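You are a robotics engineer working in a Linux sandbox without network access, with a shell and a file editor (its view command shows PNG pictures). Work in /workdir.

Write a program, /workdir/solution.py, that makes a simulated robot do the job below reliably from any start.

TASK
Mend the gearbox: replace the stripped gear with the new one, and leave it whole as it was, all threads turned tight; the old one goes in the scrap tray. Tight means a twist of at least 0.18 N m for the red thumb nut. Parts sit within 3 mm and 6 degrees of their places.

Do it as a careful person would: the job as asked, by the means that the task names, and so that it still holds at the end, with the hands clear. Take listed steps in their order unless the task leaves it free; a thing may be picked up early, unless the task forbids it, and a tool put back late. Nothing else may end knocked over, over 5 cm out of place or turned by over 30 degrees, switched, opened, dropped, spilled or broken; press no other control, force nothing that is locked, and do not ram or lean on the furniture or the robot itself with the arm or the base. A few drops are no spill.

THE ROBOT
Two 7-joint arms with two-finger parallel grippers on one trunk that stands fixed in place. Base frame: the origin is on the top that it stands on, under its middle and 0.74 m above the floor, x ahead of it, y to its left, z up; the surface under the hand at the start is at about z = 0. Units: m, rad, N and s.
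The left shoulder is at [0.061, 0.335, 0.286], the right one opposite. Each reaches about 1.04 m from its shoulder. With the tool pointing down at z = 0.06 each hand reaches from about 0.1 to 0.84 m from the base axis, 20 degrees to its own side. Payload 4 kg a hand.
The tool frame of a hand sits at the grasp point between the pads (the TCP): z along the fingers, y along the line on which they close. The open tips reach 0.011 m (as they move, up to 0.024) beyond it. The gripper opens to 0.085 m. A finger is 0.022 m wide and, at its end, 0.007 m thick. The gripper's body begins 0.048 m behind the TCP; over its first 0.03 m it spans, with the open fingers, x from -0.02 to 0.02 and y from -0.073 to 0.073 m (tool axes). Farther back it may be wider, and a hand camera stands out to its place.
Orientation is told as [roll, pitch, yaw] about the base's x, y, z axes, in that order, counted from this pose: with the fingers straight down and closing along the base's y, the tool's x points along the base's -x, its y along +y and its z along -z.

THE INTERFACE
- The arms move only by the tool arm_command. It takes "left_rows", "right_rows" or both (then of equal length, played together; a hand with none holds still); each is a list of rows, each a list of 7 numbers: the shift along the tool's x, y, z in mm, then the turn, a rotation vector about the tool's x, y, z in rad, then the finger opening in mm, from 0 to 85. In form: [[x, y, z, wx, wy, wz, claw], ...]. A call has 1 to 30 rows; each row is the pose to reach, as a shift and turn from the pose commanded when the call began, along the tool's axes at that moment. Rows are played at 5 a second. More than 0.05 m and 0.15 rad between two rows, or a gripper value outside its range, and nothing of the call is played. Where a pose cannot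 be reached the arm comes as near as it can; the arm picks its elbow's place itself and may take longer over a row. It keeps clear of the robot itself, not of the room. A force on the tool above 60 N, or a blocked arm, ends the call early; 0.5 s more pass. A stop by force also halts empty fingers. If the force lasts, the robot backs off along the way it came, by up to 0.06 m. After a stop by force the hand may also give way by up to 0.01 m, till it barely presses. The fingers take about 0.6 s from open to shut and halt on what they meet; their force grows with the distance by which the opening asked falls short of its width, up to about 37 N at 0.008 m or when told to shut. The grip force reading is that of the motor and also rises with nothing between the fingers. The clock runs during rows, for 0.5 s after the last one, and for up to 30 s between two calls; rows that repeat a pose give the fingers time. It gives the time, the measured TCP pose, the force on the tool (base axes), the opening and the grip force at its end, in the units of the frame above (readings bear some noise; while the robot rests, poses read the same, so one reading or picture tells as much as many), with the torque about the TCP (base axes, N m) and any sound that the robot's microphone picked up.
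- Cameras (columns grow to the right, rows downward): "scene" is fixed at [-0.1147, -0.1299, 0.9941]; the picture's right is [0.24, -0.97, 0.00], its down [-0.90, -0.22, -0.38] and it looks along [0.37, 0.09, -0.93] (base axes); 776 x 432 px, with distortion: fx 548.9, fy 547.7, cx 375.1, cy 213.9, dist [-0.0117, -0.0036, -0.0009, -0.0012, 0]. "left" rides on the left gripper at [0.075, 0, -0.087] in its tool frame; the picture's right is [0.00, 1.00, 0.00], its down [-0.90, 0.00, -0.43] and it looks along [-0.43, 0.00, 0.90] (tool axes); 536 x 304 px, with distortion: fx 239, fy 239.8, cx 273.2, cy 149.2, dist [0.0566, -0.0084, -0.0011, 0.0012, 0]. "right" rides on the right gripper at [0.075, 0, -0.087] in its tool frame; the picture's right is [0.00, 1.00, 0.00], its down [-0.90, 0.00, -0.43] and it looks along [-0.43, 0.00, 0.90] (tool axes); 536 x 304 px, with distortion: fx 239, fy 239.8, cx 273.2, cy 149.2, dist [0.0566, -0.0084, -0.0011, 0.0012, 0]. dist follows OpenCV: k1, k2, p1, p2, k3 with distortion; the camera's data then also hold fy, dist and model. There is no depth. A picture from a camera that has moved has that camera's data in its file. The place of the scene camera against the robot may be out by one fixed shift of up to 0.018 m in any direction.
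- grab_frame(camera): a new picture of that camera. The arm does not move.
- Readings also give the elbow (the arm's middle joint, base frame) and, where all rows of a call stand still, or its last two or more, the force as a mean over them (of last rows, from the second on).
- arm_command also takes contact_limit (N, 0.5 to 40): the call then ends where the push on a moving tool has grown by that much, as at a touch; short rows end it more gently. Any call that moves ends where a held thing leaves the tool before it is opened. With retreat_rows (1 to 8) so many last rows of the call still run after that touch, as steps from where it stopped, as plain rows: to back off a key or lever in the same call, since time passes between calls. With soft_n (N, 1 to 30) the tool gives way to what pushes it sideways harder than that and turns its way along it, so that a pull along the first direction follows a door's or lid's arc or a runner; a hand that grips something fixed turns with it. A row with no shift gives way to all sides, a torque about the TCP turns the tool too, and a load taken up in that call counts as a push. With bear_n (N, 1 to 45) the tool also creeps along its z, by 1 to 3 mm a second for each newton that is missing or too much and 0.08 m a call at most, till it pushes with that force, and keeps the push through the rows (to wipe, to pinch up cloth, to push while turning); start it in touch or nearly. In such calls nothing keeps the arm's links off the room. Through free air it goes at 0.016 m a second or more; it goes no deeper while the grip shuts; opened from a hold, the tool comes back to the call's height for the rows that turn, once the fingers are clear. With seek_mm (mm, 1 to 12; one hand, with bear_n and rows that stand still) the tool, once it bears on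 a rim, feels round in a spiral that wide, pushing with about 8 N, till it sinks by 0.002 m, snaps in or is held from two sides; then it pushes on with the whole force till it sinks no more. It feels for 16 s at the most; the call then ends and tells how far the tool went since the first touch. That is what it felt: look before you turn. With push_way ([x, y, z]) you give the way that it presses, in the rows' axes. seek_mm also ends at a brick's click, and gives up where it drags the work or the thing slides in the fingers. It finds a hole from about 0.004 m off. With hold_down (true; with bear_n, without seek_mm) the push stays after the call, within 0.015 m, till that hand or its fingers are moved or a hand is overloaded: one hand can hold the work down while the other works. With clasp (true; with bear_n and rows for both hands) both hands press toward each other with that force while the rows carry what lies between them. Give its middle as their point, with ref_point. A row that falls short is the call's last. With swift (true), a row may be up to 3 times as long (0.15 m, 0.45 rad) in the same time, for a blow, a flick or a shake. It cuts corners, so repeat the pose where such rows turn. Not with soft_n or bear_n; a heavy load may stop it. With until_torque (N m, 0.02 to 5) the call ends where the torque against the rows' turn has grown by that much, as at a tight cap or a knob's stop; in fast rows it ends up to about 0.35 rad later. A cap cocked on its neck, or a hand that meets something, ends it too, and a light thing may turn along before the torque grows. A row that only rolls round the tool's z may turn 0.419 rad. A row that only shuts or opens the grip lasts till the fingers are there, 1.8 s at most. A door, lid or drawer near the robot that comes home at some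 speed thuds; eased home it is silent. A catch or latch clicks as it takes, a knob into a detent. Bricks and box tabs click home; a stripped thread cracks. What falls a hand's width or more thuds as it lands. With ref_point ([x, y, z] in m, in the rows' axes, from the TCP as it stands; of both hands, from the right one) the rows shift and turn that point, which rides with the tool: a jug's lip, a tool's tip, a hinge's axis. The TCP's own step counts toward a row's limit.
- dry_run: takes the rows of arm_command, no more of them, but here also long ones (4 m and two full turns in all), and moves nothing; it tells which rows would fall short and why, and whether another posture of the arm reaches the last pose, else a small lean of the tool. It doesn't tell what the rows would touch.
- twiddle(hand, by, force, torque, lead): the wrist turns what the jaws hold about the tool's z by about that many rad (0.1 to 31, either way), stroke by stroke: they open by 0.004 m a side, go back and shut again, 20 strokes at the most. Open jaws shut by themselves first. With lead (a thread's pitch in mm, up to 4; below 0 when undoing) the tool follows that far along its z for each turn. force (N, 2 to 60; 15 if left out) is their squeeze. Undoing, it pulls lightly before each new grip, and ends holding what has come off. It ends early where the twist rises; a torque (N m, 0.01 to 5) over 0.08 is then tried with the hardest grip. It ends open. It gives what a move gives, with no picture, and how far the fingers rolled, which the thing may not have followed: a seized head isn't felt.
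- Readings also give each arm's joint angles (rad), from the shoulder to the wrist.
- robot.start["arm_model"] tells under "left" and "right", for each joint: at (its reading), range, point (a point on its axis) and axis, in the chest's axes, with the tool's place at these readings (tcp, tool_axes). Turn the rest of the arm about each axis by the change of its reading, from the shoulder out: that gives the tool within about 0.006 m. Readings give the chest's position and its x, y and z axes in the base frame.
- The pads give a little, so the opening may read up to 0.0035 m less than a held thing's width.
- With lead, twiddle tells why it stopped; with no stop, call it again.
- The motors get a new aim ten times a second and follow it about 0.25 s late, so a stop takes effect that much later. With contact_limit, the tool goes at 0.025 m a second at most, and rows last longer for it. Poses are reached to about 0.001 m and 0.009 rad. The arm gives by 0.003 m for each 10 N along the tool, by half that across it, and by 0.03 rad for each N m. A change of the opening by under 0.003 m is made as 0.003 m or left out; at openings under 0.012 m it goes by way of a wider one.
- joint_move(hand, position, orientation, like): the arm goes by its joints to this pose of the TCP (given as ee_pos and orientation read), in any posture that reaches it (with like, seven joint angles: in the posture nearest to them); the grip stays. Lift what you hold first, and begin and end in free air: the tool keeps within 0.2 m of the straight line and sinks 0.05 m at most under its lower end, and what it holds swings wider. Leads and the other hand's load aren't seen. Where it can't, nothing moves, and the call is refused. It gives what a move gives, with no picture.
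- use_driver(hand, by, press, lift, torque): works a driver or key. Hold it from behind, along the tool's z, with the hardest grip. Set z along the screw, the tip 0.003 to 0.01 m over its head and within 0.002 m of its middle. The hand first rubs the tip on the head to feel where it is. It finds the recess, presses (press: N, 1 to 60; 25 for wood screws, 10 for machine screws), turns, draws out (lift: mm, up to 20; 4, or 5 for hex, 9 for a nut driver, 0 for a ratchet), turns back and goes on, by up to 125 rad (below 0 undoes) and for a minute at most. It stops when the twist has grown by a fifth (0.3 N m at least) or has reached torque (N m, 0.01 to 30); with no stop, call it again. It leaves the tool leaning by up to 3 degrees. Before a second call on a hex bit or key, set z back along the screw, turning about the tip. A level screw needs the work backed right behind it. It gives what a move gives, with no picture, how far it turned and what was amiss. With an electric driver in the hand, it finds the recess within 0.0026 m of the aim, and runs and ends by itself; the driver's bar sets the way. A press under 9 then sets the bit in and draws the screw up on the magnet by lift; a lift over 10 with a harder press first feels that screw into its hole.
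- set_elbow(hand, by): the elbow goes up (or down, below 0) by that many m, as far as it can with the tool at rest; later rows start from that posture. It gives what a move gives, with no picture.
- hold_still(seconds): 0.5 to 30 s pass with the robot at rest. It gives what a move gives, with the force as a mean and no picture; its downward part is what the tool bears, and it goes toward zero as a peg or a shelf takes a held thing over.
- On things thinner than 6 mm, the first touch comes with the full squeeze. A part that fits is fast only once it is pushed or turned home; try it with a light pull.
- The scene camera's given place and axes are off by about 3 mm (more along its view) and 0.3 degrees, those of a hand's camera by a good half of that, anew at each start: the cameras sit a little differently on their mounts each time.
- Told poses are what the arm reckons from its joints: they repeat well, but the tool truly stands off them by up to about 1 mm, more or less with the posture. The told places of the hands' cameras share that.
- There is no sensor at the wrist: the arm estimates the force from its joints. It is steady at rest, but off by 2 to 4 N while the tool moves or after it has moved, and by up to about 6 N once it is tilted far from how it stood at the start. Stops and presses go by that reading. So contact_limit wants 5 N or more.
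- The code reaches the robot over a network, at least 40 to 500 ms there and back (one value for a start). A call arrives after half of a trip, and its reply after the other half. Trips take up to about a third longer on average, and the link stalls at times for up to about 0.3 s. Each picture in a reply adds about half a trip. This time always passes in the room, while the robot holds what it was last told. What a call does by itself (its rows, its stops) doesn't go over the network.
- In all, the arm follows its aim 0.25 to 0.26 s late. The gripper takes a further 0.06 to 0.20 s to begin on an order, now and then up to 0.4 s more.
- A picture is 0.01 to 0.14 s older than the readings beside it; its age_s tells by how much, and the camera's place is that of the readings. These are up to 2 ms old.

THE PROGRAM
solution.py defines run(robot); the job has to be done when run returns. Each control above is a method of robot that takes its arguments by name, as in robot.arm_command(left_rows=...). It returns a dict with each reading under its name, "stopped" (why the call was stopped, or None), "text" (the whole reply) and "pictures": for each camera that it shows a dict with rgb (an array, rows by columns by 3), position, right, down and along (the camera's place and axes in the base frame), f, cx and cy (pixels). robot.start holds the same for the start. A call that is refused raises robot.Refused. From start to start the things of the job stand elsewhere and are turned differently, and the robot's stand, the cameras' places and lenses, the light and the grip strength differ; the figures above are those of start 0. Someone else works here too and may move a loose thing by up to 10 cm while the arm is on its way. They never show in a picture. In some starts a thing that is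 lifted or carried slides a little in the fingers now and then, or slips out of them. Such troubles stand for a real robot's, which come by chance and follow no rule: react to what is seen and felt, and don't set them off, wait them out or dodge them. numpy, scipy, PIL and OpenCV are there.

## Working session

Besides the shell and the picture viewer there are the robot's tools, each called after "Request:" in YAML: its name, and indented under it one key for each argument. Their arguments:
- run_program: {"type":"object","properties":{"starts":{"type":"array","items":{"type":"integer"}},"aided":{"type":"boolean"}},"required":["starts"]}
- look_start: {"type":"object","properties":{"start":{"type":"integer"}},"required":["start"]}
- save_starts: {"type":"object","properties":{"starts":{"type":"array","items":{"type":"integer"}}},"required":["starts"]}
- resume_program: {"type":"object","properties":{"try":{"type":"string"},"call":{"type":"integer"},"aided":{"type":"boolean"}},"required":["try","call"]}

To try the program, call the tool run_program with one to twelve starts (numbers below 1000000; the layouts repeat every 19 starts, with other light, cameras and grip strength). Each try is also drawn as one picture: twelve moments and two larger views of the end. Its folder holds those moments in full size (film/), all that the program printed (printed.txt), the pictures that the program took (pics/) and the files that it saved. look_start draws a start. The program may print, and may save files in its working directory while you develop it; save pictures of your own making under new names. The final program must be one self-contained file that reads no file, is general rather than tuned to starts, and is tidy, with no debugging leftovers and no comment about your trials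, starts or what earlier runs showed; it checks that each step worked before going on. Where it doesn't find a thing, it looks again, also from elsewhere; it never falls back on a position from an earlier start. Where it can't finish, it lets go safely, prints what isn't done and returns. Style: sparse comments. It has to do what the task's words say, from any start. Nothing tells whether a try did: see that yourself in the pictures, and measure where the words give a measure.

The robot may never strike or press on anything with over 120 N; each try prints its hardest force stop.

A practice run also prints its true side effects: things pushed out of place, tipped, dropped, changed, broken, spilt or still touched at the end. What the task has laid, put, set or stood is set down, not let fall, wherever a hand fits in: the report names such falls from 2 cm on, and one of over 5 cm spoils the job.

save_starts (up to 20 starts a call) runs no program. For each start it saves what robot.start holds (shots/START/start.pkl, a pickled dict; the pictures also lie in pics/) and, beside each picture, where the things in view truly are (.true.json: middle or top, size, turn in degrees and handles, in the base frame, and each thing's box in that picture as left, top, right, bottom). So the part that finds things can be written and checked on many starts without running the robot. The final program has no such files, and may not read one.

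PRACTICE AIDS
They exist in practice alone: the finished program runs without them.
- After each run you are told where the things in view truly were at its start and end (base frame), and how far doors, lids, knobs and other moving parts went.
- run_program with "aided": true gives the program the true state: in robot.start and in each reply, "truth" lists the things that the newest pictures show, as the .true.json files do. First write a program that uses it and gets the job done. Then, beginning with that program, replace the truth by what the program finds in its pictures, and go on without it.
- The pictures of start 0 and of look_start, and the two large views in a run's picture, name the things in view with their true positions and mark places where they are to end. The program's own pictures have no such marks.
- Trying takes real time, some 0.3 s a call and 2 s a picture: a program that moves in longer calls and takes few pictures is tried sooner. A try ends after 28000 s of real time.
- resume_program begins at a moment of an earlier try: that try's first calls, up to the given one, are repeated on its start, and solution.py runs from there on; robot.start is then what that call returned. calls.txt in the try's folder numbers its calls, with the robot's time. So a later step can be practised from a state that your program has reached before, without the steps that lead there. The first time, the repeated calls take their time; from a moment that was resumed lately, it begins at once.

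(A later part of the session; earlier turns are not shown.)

```bash
cd /workdir; cp /tmp/final_solution.py solution.py; grep -l twiddle runs/*/solution.py | tr '\n' ' '; grep -il 'twist\|torque' runs/0[012]*/printed.txt | tr '\n' ' '; echo; grep -ih 'fingers rolled\|rolled\|twist' runs/0[012]*/printed.txt | cut -c1-260 | head -24; head -c 1500 dev/e12.py; ls -la dev/e1[0-6].py
```

```text
runs/005_start0/solution.py runs/006_start0/solution.py runs/007_start0/solution.py runs/010_start0/solution.py runs/011_start0/solution.py runs/026_start6/solution.py runs/002_start0/printed.txt runs/004_start11/printed.txt runs/010_start0/printed.txt runs/011_start0/printed.txt runs/012_start0/printed.txt runs/013_start0/printed.txt runs/024_start13/printed.txt runs/026_start6/printed.txt 
tw t 29.2 p [0.1902 0.0249 0.0599] o [-0.005 -0.005  1.649] f [ 2.   2.8 -1.2] tz -0.08 w 0.04 g 0.1 fingers rolled: -0.087 | strokes: 2 | stopped: it turns too hard, or the strokes slip, at about 1.52 N m
tw t 42.0 p [0.1901 0.0256 0.06  ] o [-0.007 -0.007  1.683] f [ 3.5  2.9 -0.5] tz -0.05 w 0.0403 g 0.2 fingers rolled: -0.105 | strokes: 2 | stopped: it turns too hard, or the strokes slip, at about 1.34 N m
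tw t 83.1 p [0.1758 0.0513 0.06  ] o [-0.005 -0.004  1.351] f [ 1.8 -0.8  0.6] tz 0.06 w 0.0 g 29.9 fingers rolled: -0.733 | strokes: 2 | stopped: the grip shut on nothing
tw t 85.7 p [0.1758 0.0514 0.06  ] o [-0.005 -0.004  1.351] f [ 1.8 -0.7  0.6] tz 0.05 w 0.0 g 30.6 fingers rolled: 0.0 | strokes: 0 | stopped: the jaws are shut, and hold nothing
tw t 49.9 p [0.1901 0.0233 0.0708] o [ 0.    0.   -1.59] f [ 2.1  0.4 -0.1] tz -0.07 w 0.0387 g 0.0 fingers rolled: -6.283 | strokes: 4
tw t 87.0 p [0.1902 0.0235 0.0721] o [-0.002  0.003 -1.59 ] f [ 0.3  0.4 -0.4] tz -0.13 w 0.0387 g 0.0 fingers rolled: -6.283 | strokes: 3
tw t 124.2 p [0.1904 0.0232 0.0736] o [-0.012  0.002 -1.592] f [ 1.  -0.2  0.5] tz -0.14 w 0.0387 g 0.0 fingers rolled: -6.283 | strokes: 3
tw t 162.0 p [0.1906 0.0228 0.075 ] o [-0.014  0.    -1.597] f [ 1.   1.1 -0.3] tz -0.14 w 0.0387 g 0.0 fingers rolled: -6.283 | strokes: 3
tw t 199.4 p [0.1904 0.0232 0.076 ] o [-0.014 -0.005 -1.606] f [1.7 0.3 0. ] tz -0.05 w 0.0387 g 0.0 fingers rolled: -6.283 | strokes: 3
tw t 235.0 p [0.1906 0.023  0.0819] o [-0.016 -0.009 -1.607] f [ 0.7  0.7 -0.6] tz -0.04 w 0.0259 g 36.9 fingers rolled: -6.283 | strokes: 3 | stopped: it has come off its thread and is still held
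tw t 322.5 p [ 0.1899 -0.1128  0.0732] o [ 0.009 -0.004 -1.044] f [2.  0.7 0. ] tz -0.1 w 0.0387 g 0.2 fingers rolled: -13.107 | strokes: 6
tw t 391.9 p [ 0.1901 -0.1128  0.075 ] o [ 0.     0.002 -1.038] f [1.4 1.3 0.2] tz -0.06 w 0.0387 g 0.0 fingers rolled: -12.566 | strokes: 5
tw t 459.0 p [ 0.1901 -0.1133  0.0829] o [-0.009 -0.007 -1.042] f [ 1.3 -0.2 -1.4] tz -0.08 w 0.0259 g 36.9 fingers rolled: -12.566 | strokes: 5 | stopped: it has come off its thread and is still held
tw t 673.2 p [0.1902 0.0239 0.0748] o [ 0.005  0.007 -2.126] f [ 1.5  0.2 -1. ] tz -0.01 w 0.0387 g 0.1 fingers rolled: 14.661 | strokes: 6
tw t 745.3 p [0.1899 0.0232 0.072 ] o [ 0.003 -0.003 -1.951] f [ 1.1 -0.3 -0.1] tz -0.08 w 0.0387 g 0.1 fingers rolled: 15.533 | strokes: 6
tw t 784.9 p [0.1899 0.0234 0.0711] o [-0.005 -0.004 -0.794] f [ 1.5 -0.6 -0.1] tz -0.18 w 0.0384 g 0.0 fingers rolled: 5.62 | strokes: 4 | stopped: the twist at the wrist rose to the torque asked for
tw t 814.6 p [0.1901 0.0236 0.069 ] o [ 0.003 -0.001  1.794] f [ 2.5 -0.9 -0.1] tz -0.04 w 0.0381 g 0.0 fingers rolled: 0.035 | strokes: 2 | stopped: the twist at the wrist rose to the torque asked for
tw t 844.9 p [0.1902 0.0238 0.0668] o [-0.002  0.003  1.107] f [ 0.8 -0.5 -0.7] tz 0.04 w 0.0381 g 0.0 fingers rolled: 1.501 | strokes: 3
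1.2 0.05 {} True rolled 1.20 nut -46.0 -64.0 -64.0 tz 0.07 grip 41.7
2.8 0.1 {'until_torque': 0.3} False rolled 0.19 nut -64.0 -64.0 -64.0 tz -0.18 grip 42.3
2.8 0.1 {'until_torque': 0.3} False rolled 0.22 nut -64.0 -64.0 -64.0 tz -0.25 grip 41.8
2.8 0.1 {'until_torque': 0.3} True rolled 2.80 nut -64.0 -66.0 -66.0 tz -0.07 grip 42.0
1.2 0.05 {} True rolled 1.20 nut -66.0 -68.0 -68.0 tz 0.04 grip 42.0
1.2 0.05 {} True rolled 1.20 nut -68.0 -69.0 -69.0 tz -0.1 grip 40.9
def run(robot):
    L = Arm(robot, 'left'); R = Arm(robot, 'right')
    T={}
    def note(d):
        for t in d.get('truth',[]):
            if 'centre' in t and t['centre'][1]>-0.45 and 'nut' not in t['name']: T[t['name']]=t
    note(robot.start)
    L.go([*L.p[:2],0.40]); R.take(L.d); R.go([*R.p[:2],0.40])
    def swing(A,p,yaw):
        s=1 if A.side=='left' else -1
        az=math.atan2(p[1]-0.335*s,p[0]-0.06)
        like=[-s*az,0.2,0,1.5,0,1.45,s*(math.pi-(yaw-az))]
        t0=A.d['time_s']; q0=A.q.copy()
        try: A.take(robot.joint_move(hand=A.side,position=list(p),orientation=[0,0,yaw],like=like))
        except robot.Refused as e: print('refused',e)
        print(A.side,np.round(q0,1),np.round(A.q,1),A.p,round(A.d['time_s']-t0,1),extra(A.d)[:100])
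    swing(R,[0.22,-0.70,0.40],1.6)
    L.take(R.d)
    swing(L,[0.20,0.06,0.38],1.571)
    Y=down(1.571)
    for y in (0.07,-0.07,-0.21):
        L.go([0.2,y,0.33],Y); note(L.pic())
        if L.d['stopped'] or 'reach' in L.d['text']: L.show()
    c=np.array(T['gearbox cover']['centre'][:2]); A=c+[0,0.068]; B=c-[0,0.068]
    L.claw=40
    L.go([*c,0.33],Y)
    for p,z,yaw in [(c,0.17,1.571),(B,0.10,1.571),(c,0.10,1.571),(A,0.10,0.5),(A,0.10,2.0),(A,0.10,3.5)]:
        L.go([*p,z],down(yaw)); note(L.pic())
        if L.d['stopped'] or 'reach' in L.d['text']: L.show()
    out=[]
    for yaw in (3.5,2.0,0.5):
        L.go([*A,0.0705],down(yaw),claw=36); L.go([*A,0.0705],down(yaw)); L.cmd([[0,0,0,0,0,0,10]]); L.pic(); out.-rw-r--r-- 1 agent agent   727 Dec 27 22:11 dev/e10.py
-rw-r--r-- 1 agent agent   899 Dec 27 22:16 dev/e11.py
-rw-r--r-- 1 agent agent  1620 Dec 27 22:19 dev/e12.py
-rw-r--r-- 1 agent agent  6000 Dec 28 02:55 dev/e13.py
-rw-r--r-- 1 agent agent 36091 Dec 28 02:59 dev/e14.py
-rw-r--r-- 1 agent agent  4006 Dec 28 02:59 dev/e15.py
-rw-r--r-- 1 agent agent  1172 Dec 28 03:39 dev/e16.py
```

```bash
cd /workdir; for r in 011_start0 012_start0 013_start0 024_start13 026_start6; do echo == $r; cut -c1-170 runs/$r/printed.txt | head -42; done
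```

```text
== 011_start0
[ 0.471  0.728 -1.004  2.183  0.946  0.759  1.813] [0.309, 0.2118, 0.6041]
 t 791.1 p [0.1898 0.0232 0.0706] o [-0.006  0.002  1.567] f [ 2.4 -0.6 -0.7] tz 0.02 w 0.0259 g 35.4 
[ 0.89   0.508 -0.37   2.194  0.386  0.499  0.014] [0.1921, 0.176, 0.655]
[(1.572, -0.18, ''), (1.58, -0.23, ''), (1.595, -0.28, ''), (1.604, -0.3, ''), (1.621, -0.34, ''), (1.63, -0.33, ''), (1.647, -0.29, ''), (1.66, -0.02, '')] 90.0
[(1.763, 0.07, ''), (1.854, -0.39, ''), (1.953, -0.27, '')] 95.0
tw t 814.6 p [0.1901 0.0236 0.069 ] o [ 0.003 -0.001  1.794] f [ 2.5 -0.9 -0.1] tz -0.04 w 0.0381 g 0.0 fingers rolled: 0.035 | strokes: 2 | stopped: the twist at the wri
88.0
 t 816.0 p [0.1901 0.0236 0.069 ] o [ 0.003 -0.001  1.794] f [ 2.4 -0.4  1.2] tz -0.08 w 0.0253 g 33.3 
[(1.798, -0.16, ''), (1.81, -0.23, ''), (1.822, -0.14, ''), (1.838, -0.19, ''), (1.845, -0.14, ''), (1.857, -0.2, ''), (1.869, -0.1, ''), (1.883, -0.16, '')] 91.0
[(1.984, -0.28, ''), (2.082, -0.15, ''), (2.185, 0.01, '')] 108.0
tw t 844.9 p [0.1902 0.0238 0.0668] o [-0.002  0.003  1.107] f [ 0.8 -0.5 -0.7] tz 0.04 w 0.0381 g 0.0 fingers rolled: 1.501 | strokes: 3
84.0
 t 846.2 p [0.1903 0.0237 0.0669] o [-0.002  0.003  1.107] f [ 0.9 -0.5 -0.4] tz 0.01 w 0.0256 g 33.2 
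[(1.107, 0.34, ''), (1.091, 0.1, ''), (1.079, 0.2, ''), (1.066, 0.22, ''), (1.056, 0.25, ''), (1.045, 0.19, ''), (1.033, 0.12, ''), (1.023, 0.24, ''), (1.007, 0.24, ''), 
[(0.948, 0.39, ''), (0.892, 0.03, ''), (0.84, 0.04, ''), (0.791, 0.18, '')] 78.0
 t 862.1 p [0.19   0.0237 0.0703] o [ 0.     0.    -0.503] f [ 1.4 -0.6 -1.6] tz -0.05 w 0.0365 g 0.0 
[ 0.511  0.695 -0.937  2.18   0.897  0.721  1.571] [0.295, 0.2071, 0.6119]
stroke t 866.0 p [0.1899 0.0232 0.0686] o [ 0.004  0.    -2.779] f [ 3.1  0.4 -1.2] tz 0.0 w 0.0253 g 35.3 
[ 1.77   0.588  0.834  2.227 -0.764  0.635 -0.735] [0.0202, 0.096, 0.6329] -117.0
back t 870.4 p [0.1902 0.0225 0.071 ] o [ 0.    -0.004 -0.501] f [ 1.3  1.6 -1. ] tz -0.04 w 0.0358 g 0.0 
[ 0.438  0.784 -1.089  2.176  1.011  0.834  1.452] [0.3289, 0.214, 0.5878] -117.0
stroke t 874.7 p [0.1901 0.023  0.0716] o [ 0.005 -0.003 -2.777] f [ 1.5 -0.5 -1.5] tz 0.02 w 0.0259 g 36.3 
[ 1.702  0.548  0.737  2.224 -0.679  0.599 -0.822] [0.0382, 0.1079, 0.6431] 112.0
back t 878.9 p [0.1901 0.0226 0.0718] o [-0.005 -0.002 -0.503] f [ 1.3 -0.8 -0.5] tz -0.02 w 0.0355 g 0.0 
[ 0.412  0.815 -1.138  2.176  1.04   0.869  1.426] [0.3411, 0.218, 0.5789] 111.0
== 012_start0
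155
 t 899.5 p [0.1902 0.023  0.0702] o [0.003 0.009 1.197] f [ 1.7 -1.7 -0.7] tz -0.28 w 0.0259 g 36.7 
65/152:-0.12/25.9 61/149:-0.04/25.9 58/145:0.00/25.9 55/142:0.00/25.9 51/138:-0.01/25.9 48/135:-0.06/25.9 44/131:-0.06/25.9 40/128:-0.17/25.9 37/124:-0.13/25.9 34/121:-0.
open 0.01
-172
111/-176:-0.18/25.3 107/-179:-0.08/25.3 104/177:-0.17/25.3 100/174:-0.11/25.3 97/171:-0.20/25.3 93/167:-0.17/25.3 90/164:-0.05/25.3 87/160:0.13/25.3 83/157:0.05/25.3 80/1
open -0.07
-155
0.15 t 977.7 p [0.19   0.0225 0.0707] o [ 0.002 -0.005  2.223] f [ 0.6  1.  -0.4] tz -0.09 w 0.0259 g 36.9 stopped in row 7 (left hand): the torque grew by the amount ask
-177
0.25 t 989.1 p [0.1901 0.0231 0.0704] o [-0.    -0.003  0.86 ] f [ 3.1  0.3 -1. ] tz -0.16 w 0.0253 g 36.9 stopped in row 30 (left hand): the torque grew by the amount as
94
0.35 t 998.0 p [0.1902 0.0227 0.0705] o [-0.003  0.     2.108] f [ 0.8  0.3 -0.9] tz 0.24 w 0.0256 g 36.9 stopped in row 9 (left hand): the torque grew by the amount aske
85
0.45 t 1009.2 p [0.1902 0.0232 0.0703] o [-0.002 -0.003  0.803] f [ 1.4  0.9 -0.4] tz 0.12 w 0.0256 g 36.6 
83
0.6 t 1021.5 p [0.1898 0.023  0.0697] o [-0.002  0.002  0.803] f [ 1.9 -0.7 -1.4] tz 0.07 w 0.0256 g 36.8 
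82
== 013_start0
0 0 [ 0.1894 -0.0339  0.0761] [ 0.1903 -0.0348  0.0526] [ 0.1 -2.6  1.5] False [([0.19, -0.034, 0.027], 0)]
1 0 [ 0.1916 -0.0344  0.078 ] [ 0.1903 -0.035   0.0512] [-1.  -2.2  1.4] False [([0.19, -0.035, 0.026], 2)]
-1 0 [ 0.188  -0.0345  0.0761] [ 0.1899 -0.0348  0.0555] [ 3.4 -3.   1.8] True [([0.19, -0.034, 0.03], 2)]
0 1 [ 0.1906 -0.033   0.0768] [ 0.1899 -0.0346  0.0603] [ 1.9 -2.8 -0.6] True [([0.19, -0.034, 0.035], 3)]
0 -1 [ 0.1902 -0.0354  0.0776] [ 0.1903 -0.0348  0.0521] [0.8 0.9 0.9] False [([0.19, -0.035, 0.027], 2)]
2 0 [ 0.1925 -0.0337  0.0777] [ 0.1911 -0.0344  0.0719] [ 0.7 -0.9 -0.6] True [([0.191, -0.034, 0.047], 2)]
-2 0 [ 0.1878 -0.034   0.0776] [ 0.1898 -0.0348  0.0526] [ 4.7 -1.   2. ] False [([0.19, -0.035, 0.027], 2)]
0 2 [ 0.1902 -0.0317  0.0765] [ 0.1904 -0.0315  0.0728] [2.  0.9 0. ] True [([0.19, -0.031, 0.048], 1)]
0 -2 [ 0.1901 -0.0361  0.0765] [ 0.1902 -0.0351  0.0527] [-0.1  0.8  0. ] False [([0.19, -0.035, 0.028], 1)]
3 0 [ 0.1927 -0.0336  0.077 ] [ 0.193  -0.0344  0.0731] [0.6 0.  0.7] True [([0.193, -0.034, 0.048], 1)]
-3 0 [ 0.1865 -0.0342  0.0767] [ 0.1871 -0.0336  0.0732] [ 1.3 -0.3 -0.1] True [([0.187, -0.033, 0.048], 1)]
0 3 [ 0.1902 -0.0308  0.0774] [ 0.1891 -0.0313  0.073 ] [2.2 0.6 0.1] True [([0.189, -0.031, 0.048], 1)]
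0 -3 [ 0.1892 -0.0367  0.0768] [ 0.1901 -0.0358  0.0715] [ 1.4 -0.4 -0.9] True [([0.19, -0.035, 0.047], 1)]
0 0 [ 0.1896 -0.0338  0.0769] [ 0.1901 -0.0349  0.052 ] [-0.1 -1.7  1.5] False [([0.19, -0.034, 0.027], 1)]
[0.07, 0.07, 0.07, 0.07, 0.07, 0.07, 0.08, 0.07, 0.07, 0.07]
[0.06, 0.06, 0.06, 0.06, 0.05, 0.05]
time_s: 670.6
left_ee_pos: [0.1902, -0.0348, 0.0767]
left_orientation: [0.0, -0.005, 1.569]
left_contact_force: [1.5, 0.2, -0.8]
left_mean force: [1.47, 0.18, -0.82]
left_ft_torque: [-0.06, 0.1, 0.05]
left_gripper_width: 0.0147
left_grip_force: 30.3
left_joint angles: [0.705, 0.681, -0.759, 1.998, 0.695, 0.745, -0.321]
left_elbow: [0.264, 0.1659, 0.6161]
right_ee_pos: [0.2004, -0.7486, 0.372]
right_orientation: [-0.004, 0.002, 0.003]
right_contact_force: [0.2, -0.3, 0.6]
right_mean force: [0.17, -0.28, 0.55]
right_ft_torque: [-0.07, 0.23, -0.04]
right_gripper_width: 0.0301
right_grip_force: 0.1
right_joint angles: [-0.604, 0.403, 1.023, 1.307, -0.34, 1.609, -1.566]
right_elbow: [0.1951, -0.4339, 0.6711]
chest position: [0.0, 0.0001, 0.2858]
chest axes: [[1.0, 0.0, 0.0], [0.0, 1.0, 0.0], [0.0, 0.0, 1.0]]
== 024_start13
first -46.0
1.2 0.05 {} True rolled 1.20 nut -46.0 -64.0 -64.0 tz 0.07 grip 41.7
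2.8 0.1 {'until_torque': 0.3} False rolled 0.19 nut -64.0 -64.0 -64.0 tz -0.18 grip 42.3
2.8 0.1 {'until_torque': 0.3} False rolled 0.22 nut -64.0 -64.0 -64.0 tz -0.25 grip 41.8
2.8 0.1 {'until_torque': 0.3} True rolled 2.80 nut -64.0 -66.0 -66.0 tz -0.07 grip 42.0
1.2 0.05 {} True rolled 1.20 nut -66.0 -68.0 -68.0 tz 0.04 grip 42.0
1.2 0.05 {} True rolled 1.20 nut -68.0 -69.0 -69.0 tz -0.1 grip 40.9
1.4 0.05 {} True rolled 1.40 nut -69.0 -70.0 -70.0 tz 0.38 grip 41.9
1.4 0.05 {} True rolled 1.40 nut -70.0 -72.0 -72.0 tz 0.26 grip 41.7
1.4 0.05 {} True rolled 1.40 nut -72.0 -73.0 -73.0 tz 0.26 grip 41.2
1.4 0.05 {} True rolled 1.40 nut -73.0 -74.0 -74.0 tz 0.17 grip 42.0
1.4 0.05 {} True rolled 1.40 nut -74.0 -76.0 -75.0 tz 0.29 grip 42.0
1.4 0.05 {} True rolled 1.40 nut -75.0 -77.0 -77.0 tz 0.14 grip 41.6
1.4 0.05 {} True rolled 1.40 nut -77.0 -78.0 -78.0 tz 0.09 grip 41.8
1.4 0.05 {} True rolled 1.40 nut -78.0 -79.0 -79.0 tz 0.2 grip 42.3
== 026_start6
first [-57.0]
0.2 [-57.0] ['fingers rolled: 0.384', 'strokes: 2', 'stopped: the twist at the wrist rose to the torque asked for']
0.2 [-57.0] ['fingers rolled: 0.0', 'strokes: 2', 'stopped: the twist at the wrist rose to the torque asked for']
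0.25 [-58.0] ['fingers rolled: 2.007', 'strokes: 2']
0.25 [-59.0] ['fingers rolled: 0.0', 'strokes: 2', 'stopped: the twist at the wrist rose to the torque asked for']
0.3 [-59.0] ['fingers rolled: 0.384', 'strokes: 2', 'stopped: the twist at the wrist rose to the torque asked for']
0.4 [-60.0] ['fingers rolled: 2.007', 'strokes: 2']
0.6 [-61.0] ['fingers rolled: 2.007', 'strokes: 2']
```

```bash
cd /workdir && md5sum solution.py && wc -l solution.py && ls && ls dev && grep -n "def " dev/p3.py
```

```text
377cefbb6c5a35a5f12bbbfd8bbce5d6  solution.py
1543 solution.py
__pycache__
dev
dev_bak1
dev_bak2
dev_bak3
dev_bak4
dev_bak5
pics
runs
shots
solution.py
start0
base.py
c.sh
cheat.py
crop.py
data.py
drop.py
e1.py
e10.py
e11.py
e12.py
e13.py
e14.py
e15.py
e16.py
e2.py
e3.py
e4.py
e5.py
e6.py
e7.py
e8.py
e9.py
ed.py
h.sh
m1.py
m2.py
meas.py
mk.sh
mock.py
mont.py
p1.py
p2.py
p3.py
pic.py
prog.py
res.py
res2.py
s.sh
stat.py
state202.pkl
t1.py
t10.py
t11.py
t12.py
t13.py
t14.py
t15.py
t16.py
t17.py
t18.py
t19.py
t2.py
t3.py
t4.py
t5.py
t6.py
t7.py
t8.py
t9.py
tight.py
vis.py
wrap.py
13:def hand_poses(places, base, offset, tilt):
20:def axes_of(pose):
28:    def __init__(self, name, shape, sure, form, leans, size, width, opening, grip_height, held_shape=None):
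39:    def underside(self):
44:    def blocks(self):
50:    def hold(self, tilt=0.0, along=0.0):
57:    def repeats(self, poses):
61:    def topples(self, pose):
66:    def handholds(self, pose):
71:        def add(point, yaw, tilt, last_tilt, opening, cost=0.0):
104:    def sweep(self, pose):
117:    def __init__(self, robot):
132:    def look(self):
135:    def look_past(self):
147:    def survey(self, places):
157:    def note(self, part, pose, base, fitted=False):
163:    def note_astray(self, part, points):
167:    def note_lost(self, part):
171:    def fit_tray(self, views, guess, span):
180:    def clear_of_others(self, part, base=0.0):
185:    def find_things(self):
197:    def read_survey(self, pictures):
222:    def measure_gearbox(self):
249:    def sight(self, part):
258:    def hunt(self, part, views, middle, span, not_at=()):
266:        def settle(poses):
281:    def inspect(self, part):
296:    def locate(self, part):
314:    def search_tray(self):
320:    def holding(self):
323:    def check_hold(self):
327:    def go(self, *poses, **options):
333:    def way_to(self, goal):
341:    def untwist(self):
349:    def travel(self, goal):
363:    def cheapest(self, poses, cost):
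375:    def best(self, poses, cost, what):
380:    def choose_grip(self, part, yaw):
406:    def take(self, hold):
410:    def pick(self, part, yaw=None):
438:    def pick_square(self, part):
447:    def bare(self, points, places):
452:    def table_places(self, hold):
473:    def free_place(self, hold):
477:    def let_go(self, hold, place, base, fitted=False):
487:    def put_down(self, place, base):
499:    def put_aside(self):
502:    def hold_over(self, place, base, gap):
518:    def slide_on(self, seated, slack):
528:    def check_seat(self, part, top):
540:    def insist(self, what, step):
554:    def free_hand(self):
565:    def set_right(self, part):
582:    def choose_handhold(self, part, pose, steepest):
599:    def work_on(self, part, pose):
625:    def stray_hold(self, part, pose, handhold):
636:    def lean_over(self, part, pose, lean):
657:    def stroke_start(self, stud, z, turn):
660:    def unscrew(self, nut, stud):
680:    def start_nut(self, nut, stud):
696:    def grip_to_tighten(self, nut, stud, turns, claw):
707:    def tighten(self, nut, stud, turns):
728:    def take_nuts_off(self):
739:    def take_cover_off(self):
745:    def find_old_gear(self):
756:    def tray_place(self):
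766:    def in_tray(self, place):
770:    def put_in_tray(self):
779:    def scrap_old_gear(self):
794:    def sight_tray(self):
799:    def fit_new_gear(self):
817:    def put_cover_on(self):
823:    def put_nut_on(self, k):
830:    def stand_back(self):
843:def run(robot):
```

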